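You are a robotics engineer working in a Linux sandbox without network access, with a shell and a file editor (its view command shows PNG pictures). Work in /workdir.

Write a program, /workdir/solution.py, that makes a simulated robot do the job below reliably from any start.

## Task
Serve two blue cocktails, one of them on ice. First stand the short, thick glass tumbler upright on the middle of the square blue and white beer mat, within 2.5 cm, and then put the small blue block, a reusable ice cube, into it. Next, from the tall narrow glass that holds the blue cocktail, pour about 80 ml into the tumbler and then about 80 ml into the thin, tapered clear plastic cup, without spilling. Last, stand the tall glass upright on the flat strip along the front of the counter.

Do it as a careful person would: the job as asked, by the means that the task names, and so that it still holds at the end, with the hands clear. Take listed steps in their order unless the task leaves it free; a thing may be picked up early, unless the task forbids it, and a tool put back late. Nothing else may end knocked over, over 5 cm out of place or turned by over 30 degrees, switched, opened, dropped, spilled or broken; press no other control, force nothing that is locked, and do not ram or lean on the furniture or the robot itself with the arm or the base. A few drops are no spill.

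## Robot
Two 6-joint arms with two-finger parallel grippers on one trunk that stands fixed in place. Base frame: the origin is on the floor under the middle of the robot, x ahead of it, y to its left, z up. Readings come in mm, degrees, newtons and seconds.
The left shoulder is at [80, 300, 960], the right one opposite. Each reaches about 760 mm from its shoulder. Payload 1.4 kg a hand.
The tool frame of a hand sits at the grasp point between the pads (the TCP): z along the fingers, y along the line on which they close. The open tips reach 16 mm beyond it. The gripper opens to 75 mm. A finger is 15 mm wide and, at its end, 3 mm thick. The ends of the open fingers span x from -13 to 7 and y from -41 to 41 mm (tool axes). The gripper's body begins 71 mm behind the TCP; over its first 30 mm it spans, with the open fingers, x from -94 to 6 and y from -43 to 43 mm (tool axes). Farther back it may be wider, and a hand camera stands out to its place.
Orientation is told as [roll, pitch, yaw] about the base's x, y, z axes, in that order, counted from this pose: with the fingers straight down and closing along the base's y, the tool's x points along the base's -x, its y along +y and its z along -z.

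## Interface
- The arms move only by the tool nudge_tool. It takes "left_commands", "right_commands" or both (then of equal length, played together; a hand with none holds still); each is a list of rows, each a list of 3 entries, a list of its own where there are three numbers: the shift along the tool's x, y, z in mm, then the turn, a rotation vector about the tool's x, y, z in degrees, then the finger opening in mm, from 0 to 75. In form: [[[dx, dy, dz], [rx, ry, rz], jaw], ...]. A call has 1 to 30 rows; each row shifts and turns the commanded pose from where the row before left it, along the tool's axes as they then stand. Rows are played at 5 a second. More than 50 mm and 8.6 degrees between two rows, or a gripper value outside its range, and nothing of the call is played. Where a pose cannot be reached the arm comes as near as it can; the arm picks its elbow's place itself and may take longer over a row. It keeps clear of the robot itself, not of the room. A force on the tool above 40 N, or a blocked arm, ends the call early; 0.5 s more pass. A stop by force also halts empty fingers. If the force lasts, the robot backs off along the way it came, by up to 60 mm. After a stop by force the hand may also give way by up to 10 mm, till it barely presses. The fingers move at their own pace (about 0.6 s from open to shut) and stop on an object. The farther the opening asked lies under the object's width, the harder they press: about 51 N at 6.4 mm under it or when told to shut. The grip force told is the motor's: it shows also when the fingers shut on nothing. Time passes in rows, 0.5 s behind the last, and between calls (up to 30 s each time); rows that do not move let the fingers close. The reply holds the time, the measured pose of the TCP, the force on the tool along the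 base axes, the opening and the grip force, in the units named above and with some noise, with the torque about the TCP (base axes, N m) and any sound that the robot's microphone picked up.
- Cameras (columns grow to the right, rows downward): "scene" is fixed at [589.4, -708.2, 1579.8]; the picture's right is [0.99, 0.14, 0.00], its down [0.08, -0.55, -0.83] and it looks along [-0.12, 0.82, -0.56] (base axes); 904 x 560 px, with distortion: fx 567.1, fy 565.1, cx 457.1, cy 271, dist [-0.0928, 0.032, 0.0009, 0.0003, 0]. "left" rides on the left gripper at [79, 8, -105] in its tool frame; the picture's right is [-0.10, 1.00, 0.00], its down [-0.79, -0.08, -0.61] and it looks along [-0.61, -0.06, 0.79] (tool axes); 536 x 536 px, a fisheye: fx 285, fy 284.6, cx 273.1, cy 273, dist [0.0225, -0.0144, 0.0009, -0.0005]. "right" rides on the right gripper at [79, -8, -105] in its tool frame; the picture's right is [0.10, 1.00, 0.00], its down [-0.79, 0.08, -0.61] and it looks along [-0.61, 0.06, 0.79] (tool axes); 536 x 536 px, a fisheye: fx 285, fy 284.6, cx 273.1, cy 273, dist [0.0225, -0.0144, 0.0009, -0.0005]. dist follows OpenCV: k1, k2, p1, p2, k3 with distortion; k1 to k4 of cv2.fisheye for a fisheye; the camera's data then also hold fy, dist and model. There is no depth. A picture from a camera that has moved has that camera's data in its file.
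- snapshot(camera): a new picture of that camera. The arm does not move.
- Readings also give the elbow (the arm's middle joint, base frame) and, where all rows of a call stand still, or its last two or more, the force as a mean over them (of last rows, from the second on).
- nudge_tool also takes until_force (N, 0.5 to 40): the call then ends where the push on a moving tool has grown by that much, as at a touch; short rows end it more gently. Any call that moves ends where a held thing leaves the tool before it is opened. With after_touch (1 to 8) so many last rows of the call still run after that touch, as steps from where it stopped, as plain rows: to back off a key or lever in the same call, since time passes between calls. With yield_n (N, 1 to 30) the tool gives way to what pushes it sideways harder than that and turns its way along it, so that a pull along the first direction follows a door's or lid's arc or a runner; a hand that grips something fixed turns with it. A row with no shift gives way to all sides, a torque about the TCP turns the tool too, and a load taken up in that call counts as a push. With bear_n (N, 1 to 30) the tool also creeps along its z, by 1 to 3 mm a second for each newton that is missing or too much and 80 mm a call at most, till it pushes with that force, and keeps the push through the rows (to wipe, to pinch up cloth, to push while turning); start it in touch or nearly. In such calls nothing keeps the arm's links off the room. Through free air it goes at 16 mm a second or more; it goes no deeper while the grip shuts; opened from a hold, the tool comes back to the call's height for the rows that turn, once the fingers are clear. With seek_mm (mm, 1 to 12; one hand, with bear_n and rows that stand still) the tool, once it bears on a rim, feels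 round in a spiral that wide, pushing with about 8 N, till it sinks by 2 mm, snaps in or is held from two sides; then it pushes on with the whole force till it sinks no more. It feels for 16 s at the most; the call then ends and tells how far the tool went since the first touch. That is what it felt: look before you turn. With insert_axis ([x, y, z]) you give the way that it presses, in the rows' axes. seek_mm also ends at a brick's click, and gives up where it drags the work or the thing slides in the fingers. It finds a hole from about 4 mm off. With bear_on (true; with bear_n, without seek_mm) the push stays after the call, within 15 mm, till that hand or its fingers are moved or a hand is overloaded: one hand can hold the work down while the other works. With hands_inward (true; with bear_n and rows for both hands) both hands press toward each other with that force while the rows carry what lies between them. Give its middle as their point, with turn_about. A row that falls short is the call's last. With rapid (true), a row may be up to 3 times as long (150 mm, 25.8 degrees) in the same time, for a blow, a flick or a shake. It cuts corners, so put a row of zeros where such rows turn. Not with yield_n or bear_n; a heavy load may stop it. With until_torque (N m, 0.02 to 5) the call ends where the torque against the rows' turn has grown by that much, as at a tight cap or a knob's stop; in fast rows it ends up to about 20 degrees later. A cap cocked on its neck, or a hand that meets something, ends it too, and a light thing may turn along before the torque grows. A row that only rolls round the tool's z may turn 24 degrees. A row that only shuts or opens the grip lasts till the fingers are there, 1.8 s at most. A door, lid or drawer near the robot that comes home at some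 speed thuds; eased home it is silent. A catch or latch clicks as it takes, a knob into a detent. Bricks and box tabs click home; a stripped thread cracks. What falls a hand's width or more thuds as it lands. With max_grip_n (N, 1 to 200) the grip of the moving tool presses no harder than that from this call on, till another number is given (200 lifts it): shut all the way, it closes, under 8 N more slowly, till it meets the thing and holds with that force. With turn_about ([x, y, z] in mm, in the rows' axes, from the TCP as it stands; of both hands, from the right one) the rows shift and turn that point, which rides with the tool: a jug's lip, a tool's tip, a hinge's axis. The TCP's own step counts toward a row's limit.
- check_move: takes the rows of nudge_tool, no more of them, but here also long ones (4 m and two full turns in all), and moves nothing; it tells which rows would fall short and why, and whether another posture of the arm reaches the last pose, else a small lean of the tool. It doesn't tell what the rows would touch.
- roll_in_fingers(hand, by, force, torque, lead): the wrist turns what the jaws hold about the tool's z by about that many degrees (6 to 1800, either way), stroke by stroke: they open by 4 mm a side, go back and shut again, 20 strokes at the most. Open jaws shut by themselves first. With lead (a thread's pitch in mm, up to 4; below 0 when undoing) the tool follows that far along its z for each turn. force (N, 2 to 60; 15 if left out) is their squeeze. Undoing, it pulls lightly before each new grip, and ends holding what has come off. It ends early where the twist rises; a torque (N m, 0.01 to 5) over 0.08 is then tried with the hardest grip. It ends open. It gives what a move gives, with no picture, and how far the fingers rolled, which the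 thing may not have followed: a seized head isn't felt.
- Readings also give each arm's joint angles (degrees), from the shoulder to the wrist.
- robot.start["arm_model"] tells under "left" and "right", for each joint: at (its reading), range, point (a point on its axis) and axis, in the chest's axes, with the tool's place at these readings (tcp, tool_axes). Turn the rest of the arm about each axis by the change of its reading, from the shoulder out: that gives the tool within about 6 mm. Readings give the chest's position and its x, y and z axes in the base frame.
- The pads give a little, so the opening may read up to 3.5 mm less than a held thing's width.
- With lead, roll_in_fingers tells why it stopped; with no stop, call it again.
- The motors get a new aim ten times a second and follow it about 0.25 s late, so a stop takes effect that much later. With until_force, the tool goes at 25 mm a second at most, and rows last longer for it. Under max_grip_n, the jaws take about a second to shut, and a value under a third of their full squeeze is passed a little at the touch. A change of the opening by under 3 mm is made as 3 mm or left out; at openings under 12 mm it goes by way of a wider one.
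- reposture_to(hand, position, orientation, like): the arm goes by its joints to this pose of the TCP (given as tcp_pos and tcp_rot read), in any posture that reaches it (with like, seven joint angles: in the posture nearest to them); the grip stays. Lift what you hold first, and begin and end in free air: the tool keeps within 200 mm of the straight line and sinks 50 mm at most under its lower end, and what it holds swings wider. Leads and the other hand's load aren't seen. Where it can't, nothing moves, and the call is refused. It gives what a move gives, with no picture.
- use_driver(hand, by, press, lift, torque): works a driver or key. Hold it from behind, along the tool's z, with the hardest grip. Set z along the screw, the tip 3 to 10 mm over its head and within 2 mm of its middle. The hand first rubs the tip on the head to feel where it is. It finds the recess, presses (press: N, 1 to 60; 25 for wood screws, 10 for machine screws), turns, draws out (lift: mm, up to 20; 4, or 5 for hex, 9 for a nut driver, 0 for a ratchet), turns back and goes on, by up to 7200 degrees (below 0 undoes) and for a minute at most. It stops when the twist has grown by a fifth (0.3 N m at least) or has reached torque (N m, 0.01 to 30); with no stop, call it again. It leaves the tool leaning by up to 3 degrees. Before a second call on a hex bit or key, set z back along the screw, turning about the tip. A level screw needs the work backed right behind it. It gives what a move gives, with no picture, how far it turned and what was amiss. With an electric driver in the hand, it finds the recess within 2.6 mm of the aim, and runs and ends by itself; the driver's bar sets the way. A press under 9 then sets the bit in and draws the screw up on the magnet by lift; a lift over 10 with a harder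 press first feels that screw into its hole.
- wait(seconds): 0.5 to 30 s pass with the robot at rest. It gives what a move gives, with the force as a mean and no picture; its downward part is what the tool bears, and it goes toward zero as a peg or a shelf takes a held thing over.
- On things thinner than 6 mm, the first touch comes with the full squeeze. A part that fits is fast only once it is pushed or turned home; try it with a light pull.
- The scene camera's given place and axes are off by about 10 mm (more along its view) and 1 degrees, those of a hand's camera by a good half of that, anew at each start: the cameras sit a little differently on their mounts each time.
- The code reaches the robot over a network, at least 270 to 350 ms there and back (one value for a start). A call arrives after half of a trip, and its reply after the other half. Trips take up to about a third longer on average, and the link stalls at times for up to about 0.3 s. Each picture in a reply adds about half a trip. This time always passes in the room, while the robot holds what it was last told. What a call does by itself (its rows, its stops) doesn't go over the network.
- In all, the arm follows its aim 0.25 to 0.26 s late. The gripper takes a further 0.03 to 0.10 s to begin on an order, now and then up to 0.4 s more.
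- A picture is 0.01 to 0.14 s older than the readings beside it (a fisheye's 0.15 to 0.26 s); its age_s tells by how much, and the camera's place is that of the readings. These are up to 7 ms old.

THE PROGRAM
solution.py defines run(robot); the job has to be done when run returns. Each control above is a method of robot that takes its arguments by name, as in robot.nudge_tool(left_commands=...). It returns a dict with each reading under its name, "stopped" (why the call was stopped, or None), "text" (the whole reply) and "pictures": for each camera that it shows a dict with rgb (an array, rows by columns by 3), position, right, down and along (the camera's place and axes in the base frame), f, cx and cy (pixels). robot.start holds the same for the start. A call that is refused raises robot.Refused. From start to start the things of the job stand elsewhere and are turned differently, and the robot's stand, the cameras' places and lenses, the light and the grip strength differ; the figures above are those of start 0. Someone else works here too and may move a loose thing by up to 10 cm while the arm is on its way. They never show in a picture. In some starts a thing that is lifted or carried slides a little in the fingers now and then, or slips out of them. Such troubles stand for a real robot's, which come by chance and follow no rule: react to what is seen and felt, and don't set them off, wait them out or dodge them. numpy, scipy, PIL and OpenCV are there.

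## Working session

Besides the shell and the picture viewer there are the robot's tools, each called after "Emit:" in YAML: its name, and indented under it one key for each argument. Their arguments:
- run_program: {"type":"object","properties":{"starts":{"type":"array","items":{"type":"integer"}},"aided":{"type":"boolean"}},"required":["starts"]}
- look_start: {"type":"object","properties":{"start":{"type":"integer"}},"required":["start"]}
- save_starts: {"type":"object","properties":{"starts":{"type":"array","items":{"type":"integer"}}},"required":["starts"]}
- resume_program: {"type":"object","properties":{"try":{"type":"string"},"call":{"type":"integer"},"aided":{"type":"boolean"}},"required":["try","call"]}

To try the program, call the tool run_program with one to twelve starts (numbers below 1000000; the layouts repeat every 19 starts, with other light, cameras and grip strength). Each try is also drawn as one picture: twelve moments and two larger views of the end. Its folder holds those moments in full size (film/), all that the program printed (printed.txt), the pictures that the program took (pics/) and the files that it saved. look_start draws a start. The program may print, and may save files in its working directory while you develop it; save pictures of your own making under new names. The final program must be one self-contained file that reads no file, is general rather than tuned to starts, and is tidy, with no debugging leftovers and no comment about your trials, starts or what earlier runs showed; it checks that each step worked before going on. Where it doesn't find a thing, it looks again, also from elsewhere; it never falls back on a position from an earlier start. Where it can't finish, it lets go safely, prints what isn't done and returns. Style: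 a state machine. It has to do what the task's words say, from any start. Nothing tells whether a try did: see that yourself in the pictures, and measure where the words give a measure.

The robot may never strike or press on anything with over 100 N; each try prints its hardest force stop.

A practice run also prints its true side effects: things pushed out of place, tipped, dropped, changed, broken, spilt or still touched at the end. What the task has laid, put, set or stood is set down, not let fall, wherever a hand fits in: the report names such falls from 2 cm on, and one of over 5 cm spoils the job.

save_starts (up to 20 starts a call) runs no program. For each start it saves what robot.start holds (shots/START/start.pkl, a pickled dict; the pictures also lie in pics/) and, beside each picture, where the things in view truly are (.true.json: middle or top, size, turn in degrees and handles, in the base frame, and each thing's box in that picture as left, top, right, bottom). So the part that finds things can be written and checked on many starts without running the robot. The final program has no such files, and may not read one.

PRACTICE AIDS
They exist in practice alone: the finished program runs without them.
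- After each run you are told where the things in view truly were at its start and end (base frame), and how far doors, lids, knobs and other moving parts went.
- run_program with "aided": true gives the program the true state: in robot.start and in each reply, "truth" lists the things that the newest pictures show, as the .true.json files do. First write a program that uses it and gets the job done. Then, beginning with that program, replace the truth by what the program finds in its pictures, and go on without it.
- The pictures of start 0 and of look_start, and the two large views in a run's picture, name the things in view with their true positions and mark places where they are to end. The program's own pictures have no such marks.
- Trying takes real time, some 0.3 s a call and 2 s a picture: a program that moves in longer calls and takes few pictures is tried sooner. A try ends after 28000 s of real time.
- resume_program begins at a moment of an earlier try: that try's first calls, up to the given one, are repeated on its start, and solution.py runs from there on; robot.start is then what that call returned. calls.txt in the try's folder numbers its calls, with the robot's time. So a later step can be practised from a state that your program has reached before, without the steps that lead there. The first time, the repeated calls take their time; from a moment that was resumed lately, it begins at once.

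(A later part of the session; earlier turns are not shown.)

```bash
cd /workdir; ls -R runs/002_start0 | head -50; head -c 2000 runs/002_start0/printed.txt; cat runs/002_start0/calls.txt
```

```text
runs/002_start0:
calls.txt
film
film.png
log.pkl
pics
printed.txt
solution.py

runs/002_start0/film:
00_0s.png
01_0s.png
02_6s.png
03_6s.png
04_12s.png
05_12s.png
06_19s.png
07_19s.png
08_25s.png
09_25s.png
10_29s.png
11_29s.png

runs/002_start0/pics:
000_left.json
000_left.png
000_right.json
000_right.png
000_scene.json
000_scene.png
007_left.json
007_left.png
018_left.json
018_left.png
['Refused', 'start']
<class 'list'>
[{'name': 'tumbler', 'centre': [488.0, 273.0, 946.0], 'size': [80.0, 78.0, 92.0], 'yaw': -110.0, 'tilt': 0, 'foot_top_z': [900.0, 992.0]}, {'name': 'beer mat', 'centre': [515.0, -81.0, 901.0], 'size': [94.0, 94.0, 2.0], 'yaw': 162.0, 'tilt': 0, 'foot_top_z': [900.0, 902.0]}, {'name': 'small block', 'centre': [526.0, 64.0, 922.0], 'size': [45.0, 45.0, 45.0], 'yaw': 73.0, 'tilt': 0, 'foot_top_z': [900.0, 945.0]}, {'name': 'tall glass', 'centre': [598.0, -195.0, 975.0], 'size': [64.0, 62.0, 150.0], 'yaw': -97.0, 'tilt': 0, 'foot_top_z': [900.0, 1050.0]}, {'name': 'plastic cup', 'centre': [700.0, -205.0, 933.0], 'size': [82.0, 80.0, 75.0], 'yaw': -90.0, 'tilt': 0, 'foot_top_z': [895.0, 970.0]}, {'name': 'counter front strip', 'top': [510.0, 200.0, 900.0], 'size': [1900.0, 240.0], 'yaw': -90.0}, {'name': 'third lane key', 'centre': [403.0, 286.0, 775.0], 'handles': [[398.0, 286.0, 775.0]], 'moves': 'slides', 'axis': [1.0, 0.0, 0.0], 'now': -0.0, 'shut_open': [0.0, 5.0]}, {'name': 'fifth lane key', 'centre': [403.0, -205.0, 775.0], 'handles': [[398.0, -205.0, 775.0]], 'moves': 'slides', 'axis': [1.0, 0.0, 0.0], 'now': -0.0, 'shut_open': [0.0, 5.0]}, {'name': 'sixth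 lane key', 'centre': [403.0, -448.0, 775.0], 'handles': [[398.0, -448.0, 775.0]], 'moves': 'slides', 'axis': [1.0, 0.0, 0.0], 'now': -0.0, 'shut_open': [0.0, 5.0]}, {'name': 'second lane key', 'centre': [403.0, 521.0, 775.0], 'handles': [[398.0, 521.0, 775.0]], 'moves': 'slides', 'axis': [1.0, 0.0, 0.0], 'now': -0.0, 'sh
right t 1.8 cmd [ 306.3 -300.3 1004.4] [ 0.3 -0.2  0. ] err [-3.3 -1.4 -2.9] [ 0.   0.8 -0.1] F [-1.2, 1.0, -3.9] w 75.0 []
time: 1.8
left_tcp_pos: [306.1, 302.0, 884.6]
left_tcp_rot: [0.2, -0.2, -0.1]
left_contact_force: [0.0, 0.0, 0.2]
left_torque: [0.0, 0.03, 0.04]
left_grip_width: 75.0
left_gripper_force: 0.1
left_joint angles: [-0.3, 7.9, 0.0, 118.4, 53.6, 90.2, -0.3]
left_elbow: [116.0, 300.2, 1221.0]
right_tcp_pos: [303.0, -301.7, 1001.5]
right_tcp_rot1 1.8 s nudge_tool
2 2.9 s nudge_tool
3 4.0 s nudge_tool
4 6.3 s nudge_tool
5 9.6 s nudge_tool
6 9.9 s snapshot
7 12.1 s nudge_tool
8 14.7 s nudge_tool
9 16.4 s nudge_tool
10 19.1 s nudge_tool
11 21.4 s nudge_tool
12 25.3 s nudge_tool
13 27.7 s nudge_tool
14 28.1 s snapshot
15 28.7 s check_move
```

View /workdir/runs/002_start0/film.png

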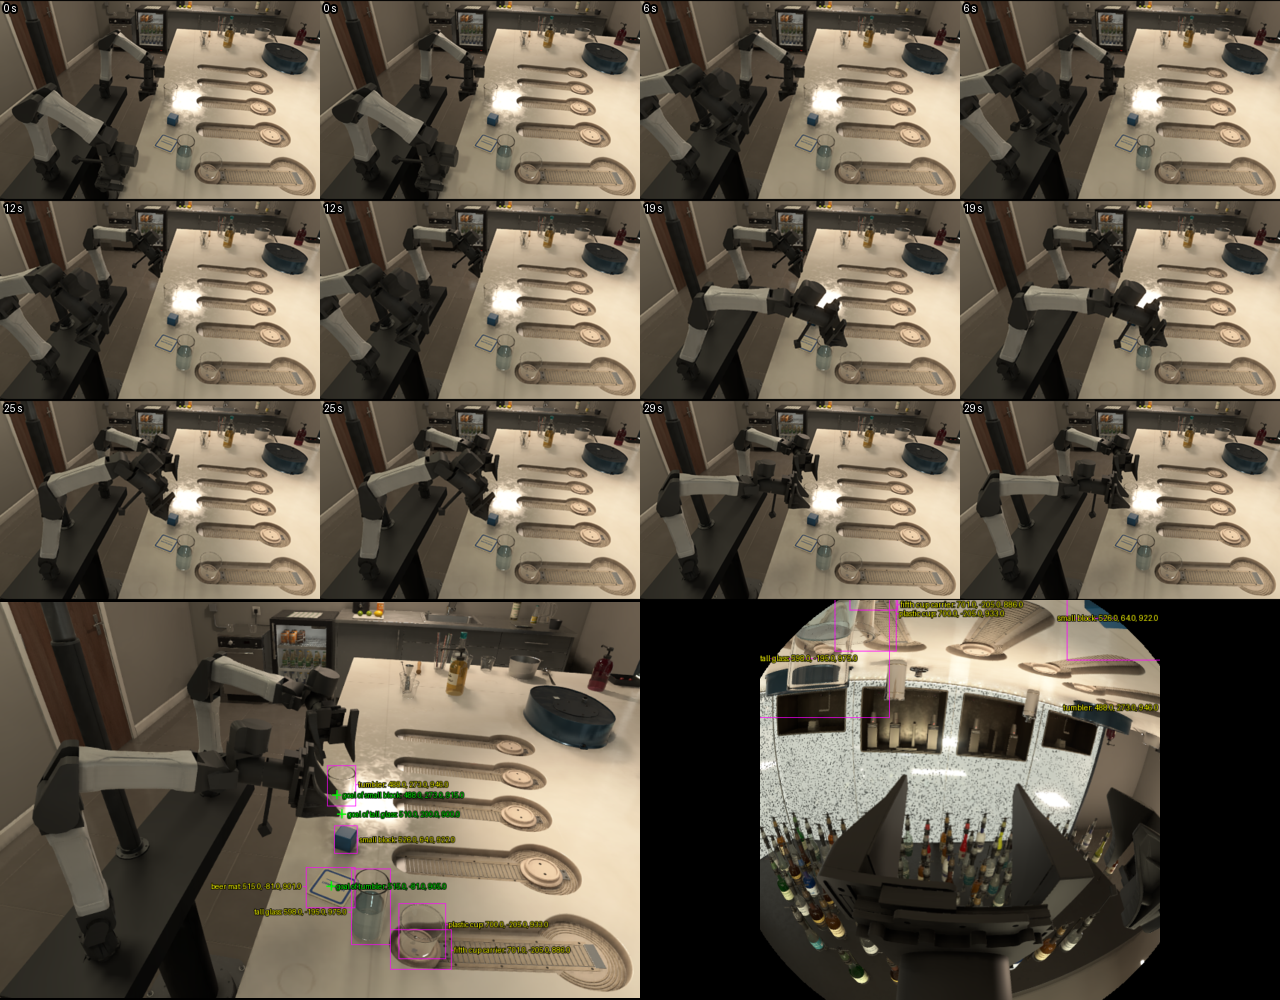

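```bash
cd /workdir; cat > dev/mont.py <<'E'
import sys
from PIL import Image, ImageDraw
import os
def mont(files,out='/tmp/a.png',cols=3,scale=1.0,rot=True):
    ims=[]
    for f in files:
        im=Image.open(f).convert('RGB')
        if rot and im.size[0]==im.size[1]: im=im.rotate(180)
        if scale!=1: im=im.resize((int(im.size[0]*scale),int(im.size[1]*scale)),Image.LANCZOS)
        ImageDraw.Draw(im).text((4,4),os.path.basename(f),fill=(255,255,0))
        ims.append(im)
    w=max(i.size[0] for i in ims); h=max(i.size[1] for i in ims)
    cols=min(cols,len(ims))
    W=Image.new('RGB',(w*cols,h*((len(ims)+cols-1)//cols)))
    for i,im in enumerate(ims): W.paste(im,((i%cols)*w,(i//cols)*h))
    W.save(out)
if __name__=='__main__':
    mont(sys.argv[3:],cols=int(sys.argv[1]),scale=float(sys.argv[2]))
E
python3 dev/mont.py 2 1.5 runs/002_start0/pics/0{07,18}_left.png; cat runs/002_start0/pics/007_left.json
```

```text
{"position": [201.9, 308.9, 1149.6], "right": [0.0738, 0.9951, 0.0658], "down": [0.214, -0.0804, 0.9735], "along": [0.974, -0.0577, -0.2189], "f": 285.0, "cx": 273.1, "cy": 273.0, "fy": 284.6, "dist": [0.0225, -0.0144, 0.0009, -0.0005], "model": "fisheye", "age_s": 0.2}
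```

View /tmp/a.png

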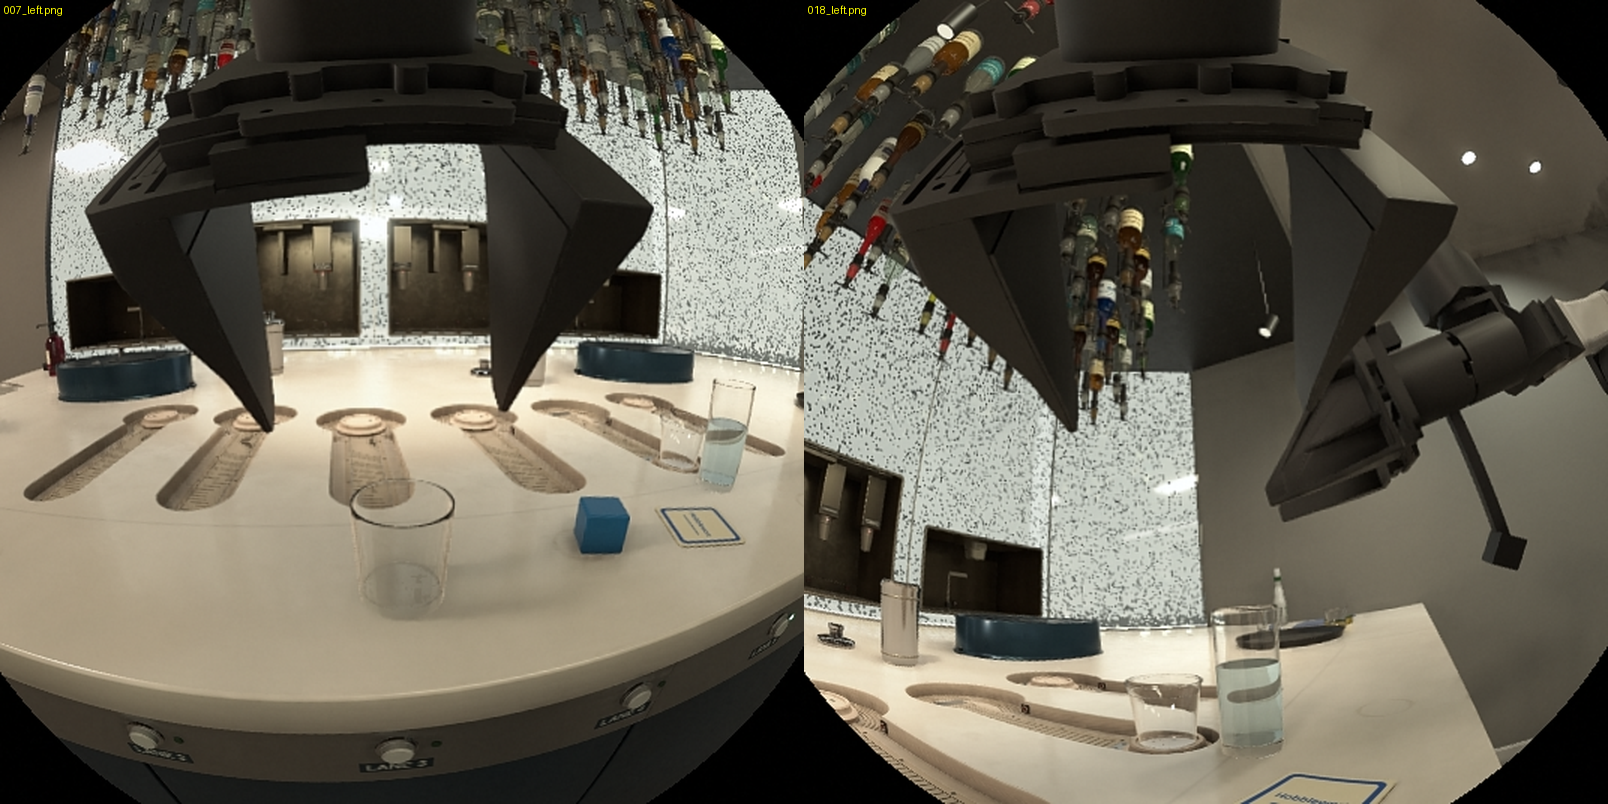

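```bash
cd /workdir; cat >> dev/base0.py <<'E'
def snap(robot,cam,tag=''):
    r=robot.snapshot(camera=cam); r['tag']=tag; rec(r); return r
def fwd(az): return np.array([np.cos(np.radians(az)),np.sin(np.radians(az)),0])
E
sed -i "s/,list(s.last\['pictures'\]))/)/" dev/base0.py
cat > dev/e2.py <<'E'
def run(robot):
    np.set_printoptions(suppress=True)
    st=robot.start; rec(st)
    T={t['name']:np.array(t.get('centre',[0,0,0])) for t in st['truth']}
    L=Hand(robot,'left'); R=Hand(robot,'right')
    R.go((R.p+[0,0,120],R.R),([330,-300,1120],ori(0,40)))
    L.go((L.p+[0,0,120],L.R),([330,300,1120],ori(0,40)))
    tu=T['tumbler']*[1,1,0]
    L.go((tu+[-20,0,1060],ori(-5,20)))
    for j in (75,40,10):
        L.jaw=j; L.go((L.p,L.R),(L.p,L.R),(L.p,L.R)); snap(robot,'left',f'jaw{j}')
    L.jaw=75
    L.go((tu+[-10,38,1030],ori(-5,45))); snap(robot,'left','tumbler45')
    L.go((tu+[-60,0,1030],ori(-5,60))); snap(robot,'left','tumbler60')
    cu=T['small block']*[1,1,0]
    L.go((tu+[-60,0,1100],ori(-5,45)),(cu+[-20,0,1100],ori(-17,40)),(cu+[-20,5,990],ori(-17,40))); snap(robot,'left','cube')
    L.go((cu+[-20,0,1100],ori(-17,40)),([400,300,1120],ori(-10,40)))
    ma=T['beer mat']*[1,1,0]
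    R.go((ma+[-30,0,1120],ori(25,40)),(ma+[-30,0,1020],ori(25,35))); snap(robot,'right','mat')
    g=T['tall glass']*[1,1,0]
    R.go((ma+[-30,0,1100],ori(25,40)),(g-fwd(11)*140+[0,0,1070],ori(11,45))); snap(robot,'right','glassfar')
    R.go((g-fwd(11)*70+[0,0,1010],ori(11,60))); snap(robot,'right','glassnear')
    R.go((g-fwd(11)*120+[0,0,1100],ori(11,60)),([560,-330,1100],ori(30,50)),([640,-270,1020],ori(35,50))); snap(robot,'right','cup')
    R.go(([560,-330,1100],ori(30,50)),([400,-250,1100],ori(20,35)));
    snap(robot,'right','wide'); snap(robot,'scene')
E
cat dev/kin.py dev/base0.py dev/e2.py > solution.py
```

```text
(no output)
```

Emit:
run_program:
  starts: [0]
  aided: true

```text
start 0: the program ran to its end; ended at 49 s after 27 calls; force stops 0; side effects: none; picture: runs/003_start0/film.png
truly, at the start (base frame, mm): tumbler middle [488.0, 273.0, 946.0], turned -110.0 degrees; beer mat middle [515.0, -81.0, 901.0], turned 162.0 degrees; small block middle [526.0, 64.0, 922.0], turned 73.0 degrees; tall glass middle [598.0, -195.0, 975.0], turned -97.0 degrees; plastic cup middle [700.0, -205.0, 933.0], turned -90.0 degrees; counter front strip top [510.0, 200.0, 900.0], turned -90.0 degrees; third lane key middle [403.0, 286.0, 775.0], slid to -0.0 (shut 0.0, open 5.0); fifth lane key middle [403.0, -205.0, 775.0], slid to -0.0 (shut 0.0, open 5.0); sixth lane key middle [403.0, -448.0, 775.0], slid to -0.0 (shut 0.0, open 5.0); second lane key middle [403.0, 521.0, 775.0], slid to -0.0 (shut 0.0, open 5.0); fourth lane key middle [403.0, 43.0, 775.0], slid to -0.0 (shut 0.0, open 5.0); fifth cup carrier middle [701.0, -205.0, 886.0], slid to 334.8 (shut 0.0, open 335.0)
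truly, at the end (base frame, mm): tumbler middle [488.0, 273.0, 946.0], turned -110.0 degrees; beer mat middle [515.0, -81.0, 901.0], turned 162.0 degrees; small block middle [526.0, 64.0, 922.0], turned 73.0 degrees; tall glass middle [598.0, -195.0, 975.0], turned -97.0 degrees; plastic cup middle [700.0, -205.0, 933.0], turned -90.0 degrees; counter front strip top [510.0, 200.0, 900.0], turned -90.0 degrees; fifth lane key middle [403.0, -205.0, 775.0], slid to -0.0 (shut 0.0, open 5.0); third lane key middle [403.0, 286.0, 775.0], slid to -0.0 (shut 0.0, open 5.0); fifth cup carrier middle [701.0, -205.0, 886.0], slid to 334.8 (shut 0.0, open 335.0); second lane key middle [403.0, 521.0, 775.0], slid to -0.0 (shut 0.0, open 5.0); fourth lane key middle [403.0, 43.0, 775.0], slid to -0.0 (shut 0.0, open 5.0)
truly, parts that move: third lane key slides from 0 (shut) to 5 (open) mm: -0 at the start, -0 to -0 on the way, -0 at the end; fifth lane key slides from 0 (shut) to 5 (open) mm: -0 at the start, -0 to -0 on the way, -0 at the end; sixth lane key slides from 0 (shut) to 5 (open) mm: -0 at the start, -0 to -0 on the way, -0 at the end; second lane key slides from 0 (shut) to 5 (open) mm: -0 at the start, -0 to -0 on the way, -0 at the end; fourth lane key slides from 0 (shut) to 5 (open) mm: -0 at the start, -0 to -0 on the way, -0 at the end; fifth cup carrier slides from 0 (shut) to 335 (open) mm: 334.8 at the start, 334.8 to 334.8 on the way, 334.8 at the end
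right t 3.1 cmd [ 330. -300. 1120.] [ -0. -40.   0.] err [-1.3  0.4  0.6] [0.2 0.5 0. ] F [0.9, -0.6, 1.8] w 75.0
left t 6.4 cmd [ 330.  300. 1120.] [ -0. -40.   0.] err [-2.3  0.7 -0.3] [0.3 0.3 0.2] F [1.2, -1.6, 1.6] w 75.0
left t 8.7 cmd [ 468.  273. 1060.] [  0. -20.  -5.] err [1.2 1.5 1.5] [-0.1 -0.7  0.5] F [0.3, 0.3, -0.2] w 75.0
left t 10.2 cmd [ 468.  273. 1060.] [  0. -20.  -5.] err [1.2 1.6 1.4] [-0.1 -0.7  0.5] F [-2.6, 0.5, -1.7] w 75.0
left t 12.4 cmd [ 468.  273. 1060.] [  0. -20.  -5.] err [1.1 1.8 2.1] [-0.1 -0.6  0.4] F [-5.9, 0.8, -4.3] w 40.0
left t 14.8 cmd [ 468.  273. 1060.] [  0. -20.  -5.] err [1.2 2.  2.1] [-0.1 -0.6  0.4] F [-4.8, 0.2, -3.6] w 10.0
left t 17.4 cmd [ 478.  311. 1030.] [  0. -45.  -5.] err [ 1.3  0.8 -2.1] [0.3 0.7 0.3] F [6.5, -0.5, 4.1] w 74.4
left t 19.4 cmd [ 428.  273. 1030.] [  0. -60.  -5.] err [-0.6  0.  -0.2] [ 0.2  0.4 -0.2] F [3.3, 0.2, 3.1] w 74.4
left t 24.2 cmd [506.  69. 990.] [  0. -40. -17.] err [ 0.3 -1.8 -5. ] [0.4 0.6 0.2] F [5.7, -2.9, 3.4] w 74.4
left t 28.9 cmd [ 400.  300. 1120.] [  0. -40. -10.] err [ 4.9 -2.9  0.7] [ 0.  -0.2  0.2] F [4.1, -1.1, 2.9] w 74.4
right t 32.8 cmd [ 485.  -81. 1020.] [ -0. -35.  25.] err [ 0.7 -1.  -4. ] [-0.4  0.6 -0.3] F [4.8, 3.3, 3.0] w 75.0
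right t 36.2 cmd [ 460.6 -221.7 1070. ] [  0. -45.  11.] err [-0.4  0.7 -2.7] [-0.3  0.6 -0.2] F [5.7, 1.4, 3.2] w 75.0
right t 38.6 cmd [ 529.3 -208.4 1010. ] [ -0. -60.  11.] err [0.  0.5 4.9] [-0.  -0.4 -0.2] F [0.7, 0.4, 1.9] w 75.0
right t 43.4 cmd [ 640. -270. 1020.] [  0. -50.  35.] err [-1.6 -4.1  2.6] [0.3 0.1 0.1] F [-4.7, -0.2, -1.8] w 75.0
right t 47.6 cmd [ 400. -250. 1100.] [ -0. -35.  20.] err [ 4.7 -0.4 -0.3] [-0.  -0.2  0. ] F [1.0, -1.4, -0.2] w 75.0
```

```bash
cd /workdir; d=$(ls -d runs/* | tail -1); ls $d/pics; python3 dev/mont.py 3 1.15 $(ls $d/pics/*.png | grep -v 000_ | grep -v scene)
```

```text
000_left.json
000_left.png
000_right.json
000_right.png
000_scene.json
000_scene.png
006_left.json
006_left.png
009_left.json
009_left.png
011_left.json
011_left.png
013_left.json
013_left.png
016_left.json
016_left.png
019_left.json
019_left.png
023_right.json
023_right.png
025_right.json
025_right.png
028_right.json
028_right.png
030_right.json
030_right.png
033_right.json
033_right.png
034_scene.json
034_scene.png
```

View /tmp/a.png

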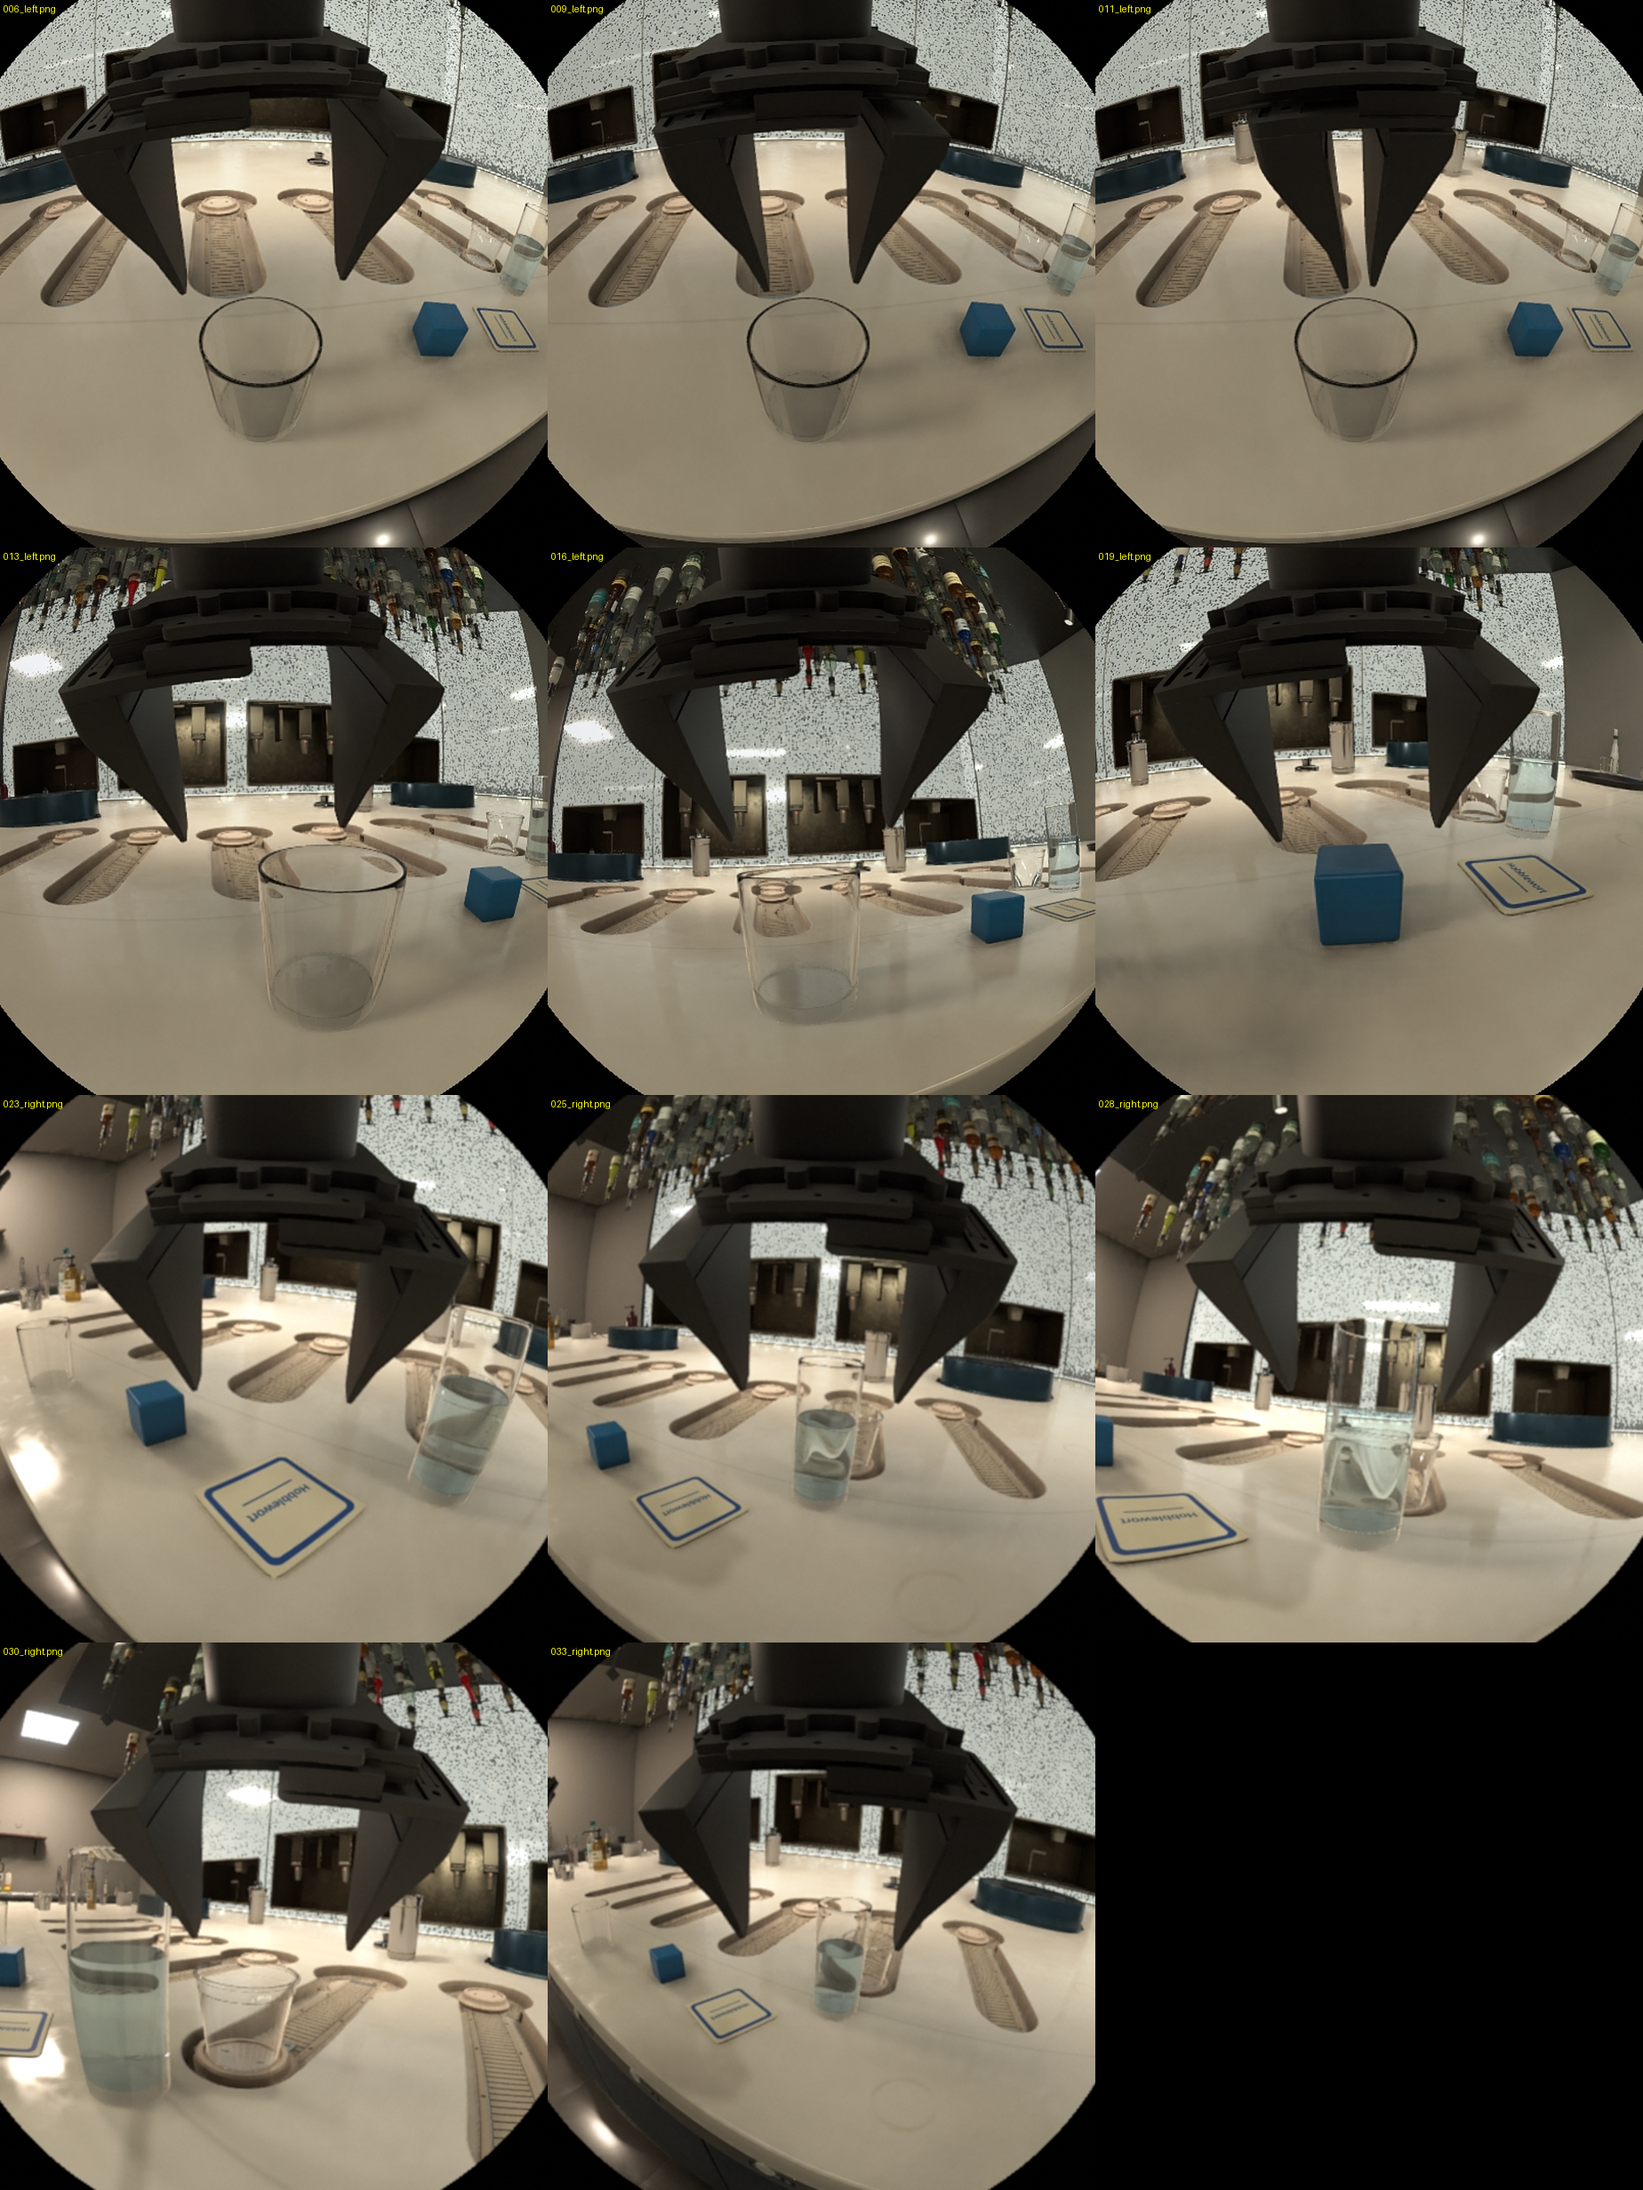

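```bash
cd /workdir; cat > dev/cam.py <<'E'
import numpy as np, cv2, json, pickle, glob, os
from kin import *
class Cam:
    def __init__(s,d):
        s.rgb=d.get('rgb'); s.p=np.array(d['position'],float)
        M=np.array([d['right'],d['down'],d['along']],float).T
        u,_,vt=np.linalg.svd(M); s.R=u@vt
        s.fx,s.fy,s.cx,s.cy=d['f'],d.get('fy',d['f']),d['cx'],d['cy']
        s.k=np.array(d['dist'],float); s.fish=d.get('model')=='fisheye'
    def pc(s,Q):
        Q=np.asarray(Q,float)
        x,y,z=Q[...,0],Q[...,1],Q[...,2]
        if s.fish:
            r=np.hypot(x,y)+1e-9; t=np.arctan2(r,z); t2=t*t; k=s.k
            g=t*(1+t2*(k[0]+t2*(k[1]+t2*(k[2]+t2*k[3]))))/r
            a,b=x*g,y*g
        else:
            z=np.maximum(z,1e-3); x=x/z;y=y/z; r2=x*x+y*y; k=s.k
            g=1+r2*(k[0]+r2*(k[1]+r2*k[4]))
            a=x*g+2*k[2]*x*y+k[3]*(r2+2*x*x); b=y*g+k[2]*(r2+2*y*y)+2*k[3]*x*y
        return np.stack([s.fx*a+s.cx,s.fy*b+s.cy],-1)
    def proj(s,P): return s.pc((np.asarray(P,float)-s.p)@s.R)
    def rayc(s,uv):
        uv=np.asarray(uv,float); a=(uv[...,0]-s.cx)/s.fx; b=(uv[...,1]-s.cy)/s.fy; k=s.k
        if s.fish:
            td=np.hypot(a,b)+1e-12; t=td.copy()
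            for _ in range(8):
                t2=t*t; t=td/(1+t2*(k[0]+t2*(k[1]+t2*(k[2]+t2*k[3]))))
            return np.stack([a/td*np.sin(t),b/td*np.sin(t),np.cos(t)],-1)
        x,y=a.copy(),b.copy()
        for _ in range(10):
            r2=x*x+y*y; g=1+r2*(k[0]+r2*(k[1]+r2*k[4]))
            x,y=(a-2*k[2]*x*y-k[3]*(r2+2*x*x))/g,(b-k[2]*(r2+2*y*y)-2*k[3]*x*y)/g
        v=np.stack([x,y,np.ones_like(x)],-1); return v/np.linalg.norm(v,axis=-1,keepdims=True)
    def ray(s,uv): return s.rayc(uv)@s.R.T
    def hit(s,uv,z):
        d=s.ray(uv); return s.p+d*((z-s.p[2])/d[...,2])[...,None]
def load(png):
    d=json.load(open(png[:-4]+'.json')); d['rgb']=cv2.imread(png)[:,:,::-1].copy(); return d
def runpics(run):
    log=pickle.load(open(run+'/log.pkl','rb'))
    fs=[f for f in sorted(glob.glob(run+'/pics/*.png'),key=lambda f:int(os.path.basename(f).split('_')[0])) if not os.path.basename(f).startswith('000_')]
    out=[]; last=log[0]; k=0
    for r in log[1:]:
        if 'left_tcp_pos' in r: last=r
        for c in r['pictures']:
            out.append(dict(file=fs[k],cam=c,r=r,last=last,tag=r.get('tag'),truth={t['name']:t for t in r.get('truth',[])})); k+=1
    return log,out
def circ(c,r,n=60):
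    a=np.linspace(0,2*np.pi,n); return np.c_[c[0]+r*np.cos(a),c[1]+r*np.sin(a),np.full(n,c[2])]
def seg(a,b,n=12): return np.linspace(a,b,n)
def curves(T):
    out=[]
    for n,t in T.items():
        if 'size' not in t or 'centre' not in t: continue
        c=np.array(t['centre']); sz=t['size']
        if n in('tumbler','tall glass','plastic cup'):
            out.append(circ([c[0],c[1],t['foot_top_z'][1]],sz[0]/2)); out.append(circ([c[0],c[1],t['foot_top_z'][0]],{'tumbler':35,'tall glass':30,'plastic cup':28}[n]))
        else:
            Rz=rv([0,0,np.radians(t['yaw'])]); h=np.array(sz)/2; c[2]=np.mean(t['foot_top_z'])
            K=[(-1,-1),(1,-1),(1,1),(-1,1)]
            for i in range(4):
                a,b=K[i],K[(i+1)%4]
                for z in(-1,1): out.append(seg(c+Rz@(h*[*a,z]),c+Rz@(h*[*b,z])))
                out.append(seg(c+Rz@(h*[*a,-1]),c+Rz@(h*[*a,1])))
    return out
def draw(cam,cs,S=2,col=(255,0,0),im=None):
    if im is None: im=cv2.resize(cam.rgb,None,fx=S,fy=S,interpolation=cv2.INTER_CUBIC)
    for c in cs:
        Q=(c-cam.p)@cam.R
        if (Q[:,2]<0).any(): continue
        uv=(cam.proj(c)+0.5)*S-0.5
        cv2.polylines(im,[np.round(uv*16).astype(np.int32)],False,col,1,cv2.LINE_AA,4)
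    return im
def save(ims,cols=2,out='/tmp/a.png',rot=True):
    ims=[i[::-1,::-1] if rot and i.shape[0]==i.shape[1] else i for i in ims]
    h=max(i.shape[0] for i in ims); w=max(i.shape[1] for i in ims); cols=min(cols,len(ims))
    W=np.zeros((h*((len(ims)+cols-1)//cols),w*cols,3),np.uint8)
    for k,i in enumerate(ims): W[(k//cols)*h:(k//cols)*h+i.shape[0],(k%cols)*w:(k%cols)*w+i.shape[1]]=i if i.ndim==3 else i[...,None]
    cv2.imwrite(out,W[:,:,::-1])
E
cat > /tmp/t.py <<'E'
import sys; sys.path.insert(0,'/workdir/dev')
from cam import *
log,P=runpics('/workdir/runs/003_start0')
T={t['name']:t for t in log[0]['truth']}
ims=[]
for i in (0,3,5,6,8,9):
    c=Cam(load(P[i]['file']))
    cs=curves(T)+[seg([390,-600,900],[390,600,900],100)[k:k+2] for k in range(99)]
    ims.append(draw(c,cs,S=1.2))
save(ims,3)
print(P[3]['r'].keys())
E
python3 /tmp/t.py; ls -l --time-style=full-iso runs/003_start0/ runs/003_start0/pics | cut -c30- | head -60
```

```text
dict_keys(['stopped', 'text', 'taken', 'truth', 'pictures', 'tag'])


531 1970-01-01 00:00:00.000000000 +0000 calls.txt
096 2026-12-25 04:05:09.688265624 +0000 film
308 1970-01-01 00:00:00.000000000 +0000 film.png
100 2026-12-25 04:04:54.217169505 +0000 log.pkl
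096 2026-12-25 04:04:54.195302100 +0000 pics
733 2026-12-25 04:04:48.889449595 +0000 printed.txt
310 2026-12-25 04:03:10.547376945 +0000 solution.py



73 1970-01-01 00:00:00.000000000 +0000 000_left.json
57 1970-01-01 00:00:00.000000000 +0000 000_left.png
73 1970-01-01 00:00:00.000000000 +0000 000_right.json
86 1970-01-01 00:00:00.000000000 +0000 000_right.png
70 1970-01-01 00:00:00.000000000 +0000 000_scene.json
09 1970-01-01 00:00:00.000000000 +0000 000_scene.png
73 1970-01-01 00:00:00.000000000 +0000 006_left.json
47 1970-01-01 00:00:00.000000000 +0000 006_left.png
73 1970-01-01 00:00:00.000000000 +0000 009_left.json
88 1970-01-01 00:00:00.000000000 +0000 009_left.png
73 1970-01-01 00:00:00.000000000 +0000 011_left.json
23 1970-01-01 00:00:00.000000000 +0000 011_left.png
72 1970-01-01 00:00:00.000000000 +0000 013_left.json
17 1970-01-01 00:00:00.000000000 +0000 013_left.png
74 1970-01-01 00:00:00.000000000 +0000 016_left.json
44 1970-01-01 00:00:00.000000000 +0000 016_left.png
73 1970-01-01 00:00:00.000000000 +0000 019_left.json
58 1970-01-01 00:00:00.000000000 +0000 019_left.png
75 1970-01-01 00:00:00.000000000 +0000 023_right.json
41 1970-01-01 00:00:00.000000000 +0000 023_right.png
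75 1970-01-01 00:00:00.000000000 +0000 025_right.json
24 1970-01-01 00:00:00.000000000 +0000 025_right.png
74 1970-01-01 00:00:00.000000000 +0000 028_right.json
36 1970-01-01 00:00:00.000000000 +0000 028_right.png
76 1970-01-01 00:00:00.000000000 +0000 030_right.json
06 1970-01-01 00:00:00.000000000 +0000 030_right.png
73 1970-01-01 00:00:00.000000000 +0000 033_right.json
36 1970-01-01 00:00:00.000000000 +0000 033_right.png
70 1970-01-01 00:00:00.000000000 +0000 034_scene.json
83 1970-01-01 00:00:00.000000000 +0000 034_scene.png
```

View /tmp/a.png

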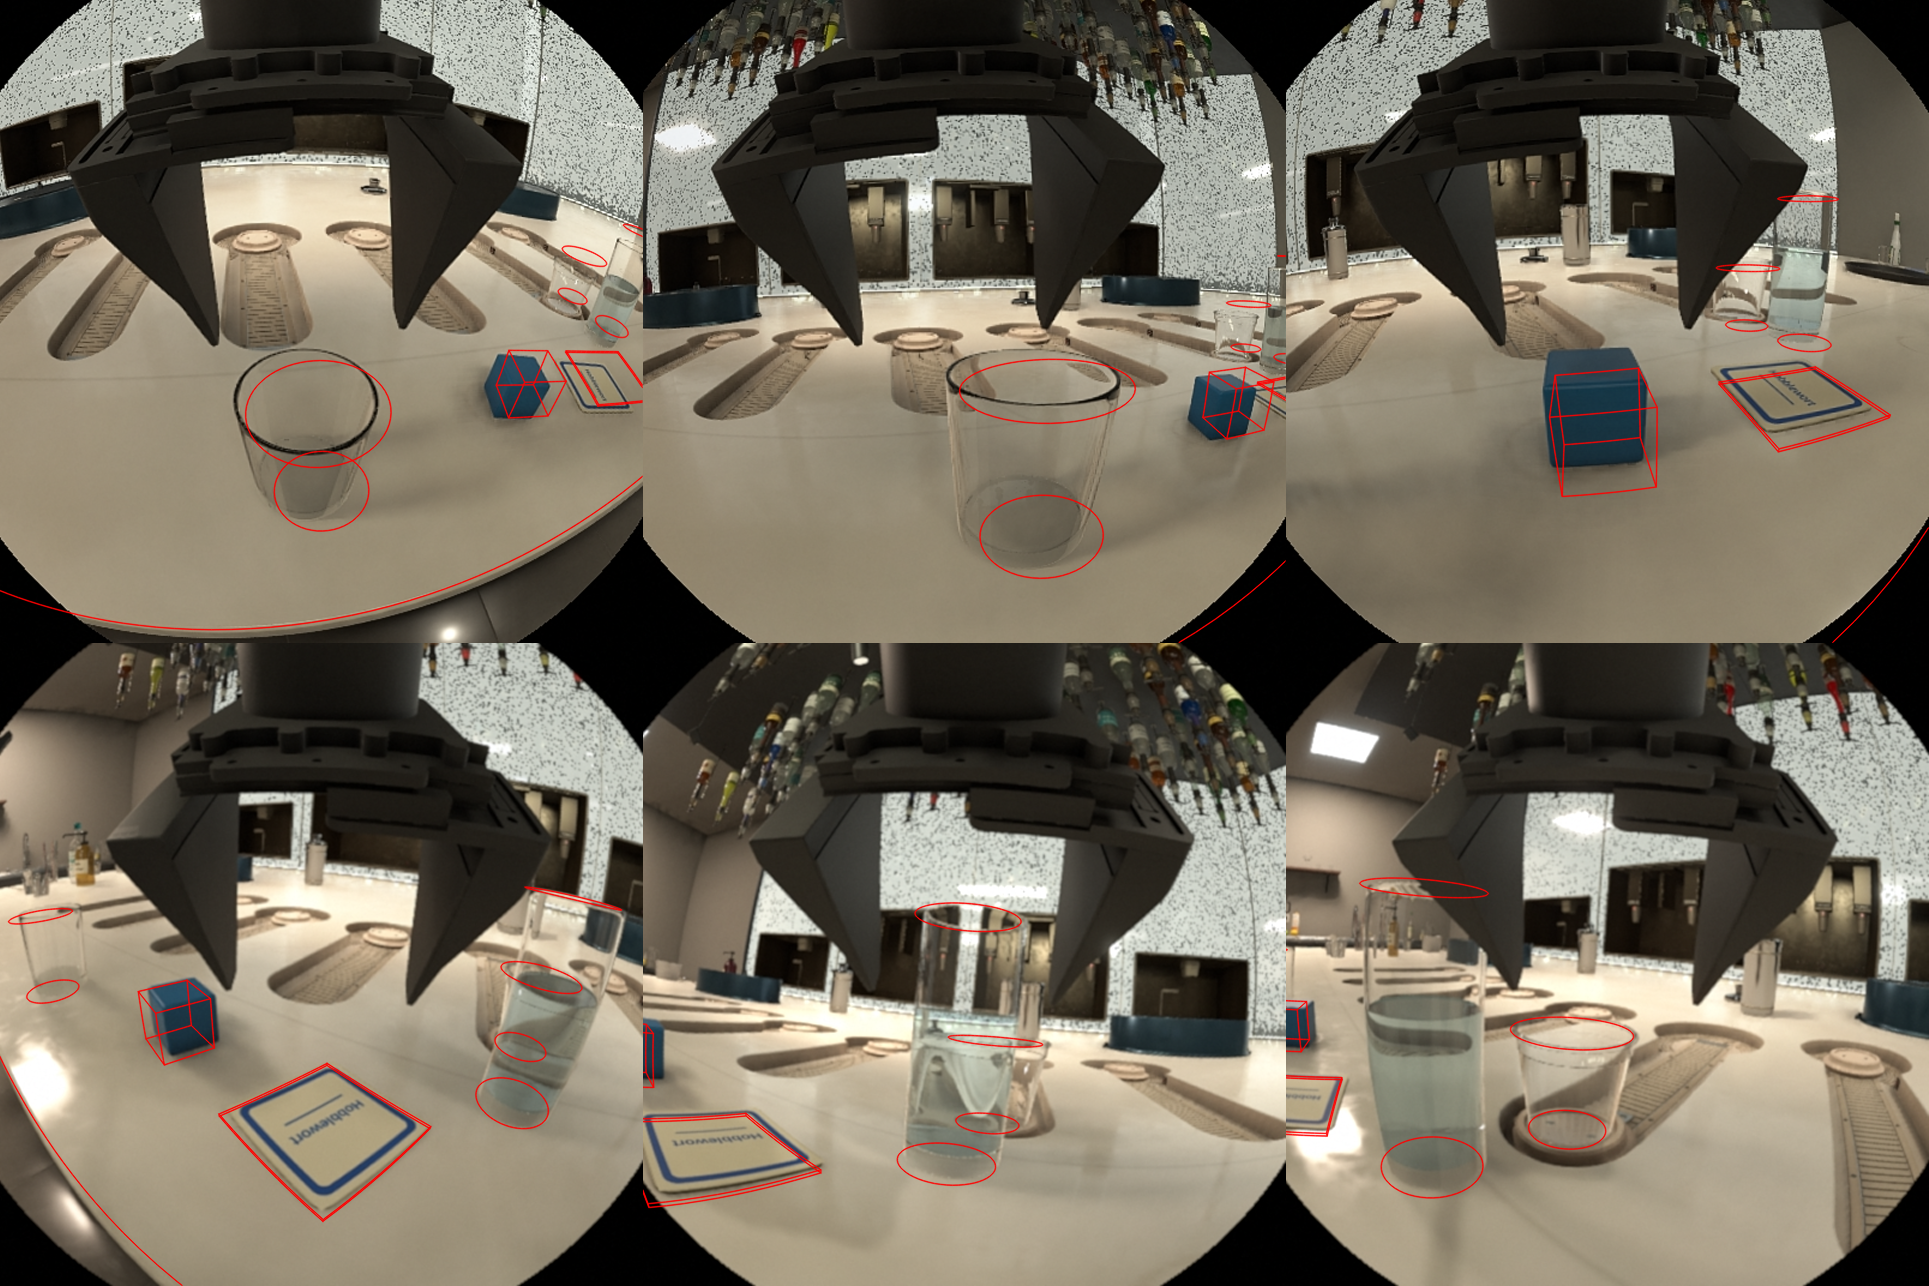

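```bash
cd /workdir; cat > dev/e3.py <<'E'
def run(robot):
    np.set_printoptions(suppress=True)
    st=robot.start; rec(st)
    T={t['name']:np.array(t.get('centre',[0,0,0])) for t in st['truth']}
    L=Hand(robot,'left'); R=Hand(robot,'right')
    R.go((R.p+[0,0,120],R.R),([330,-300,1100],ori(0,40)))
    L.go((L.p+[0,0,120],L.R),([330,300,1120],ori(0,40)),([560,60,1090],ori(-60,40)),([640,-20,1030],ori(-70,50)))
    g=T['tall glass']*[1,1,0]; az=11
    Rg=ori(az,60)
    R.go((g-fwd(az)*70+[0,0,985],Rg))
    R.go((g+fwd(az)*6+[0,0,985],Rg),step=10)
    snap(robot,'right','around')
    R.jaw=0; R.go((R.p,R.R),(R.p,R.R))
    m,Rm=R.meas()
    off=m-(g+[0,0,900]); Rg=R.R.copy()
    R.go((R.p+[0,0,25],R.R),step=8)
    r=snap(robot,'right','held'); print(truth(r,'tall glass'))
    cup=T['plastic cup']*[1,1,0]
    t=fwd(az+90); ax=np.cross([0,0,1],t)
    def pose(th):
        Q=rv(ax*np.radians(th)); c=np.cos(np.radians(th))
        s=np.interp(th,[0,20,45],[-65,-45,-12])
        z=max(900+25+150*c,970+14+29*np.tan(np.radians(90-max(th,40))))
        lip=cup+t*s+[0,0,z]
        return lip+Q@(off-(t*32+[0,0,150])),Q@Rg
    p,Q=pose(0)
    R.go((p-fwd(az)*100,Q),(p,Q),step=12)
    snap(robot,'right','beside')
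    R.go(*[pose(a) for a in range(5,51,5)],step=15,turn=5)
    r=snap(robot,'right','t50'); print(truth(r,'tall glass'))
    snap(robot,'left')
    cur=50
    for th in (56,60,64,68):
        R.go(*[pose(a) for a in np.arange(cur+1,th+.1,1)]); cur=th
        r=snap(robot,'left','flow'); print(truth(r,'tall glass'))
        rec(robot.wait(seconds=3))
    r=snap(robot,'right','t68'); print(truth(r,'tall glass'),truth(r,'plastic cup'))
    snap(robot,'left')
    R.go(*[pose(a) for a in range(64,-1,-4)],step=15,turn=5)
    r=snap(robot,'right','up'); print(truth(r,'tall glass'))
    snap(robot,'left'); snap(robot,'scene')
E
cat dev/kin.py dev/base0.py dev/e3.py > solution.py
```

```text
(no output)
```

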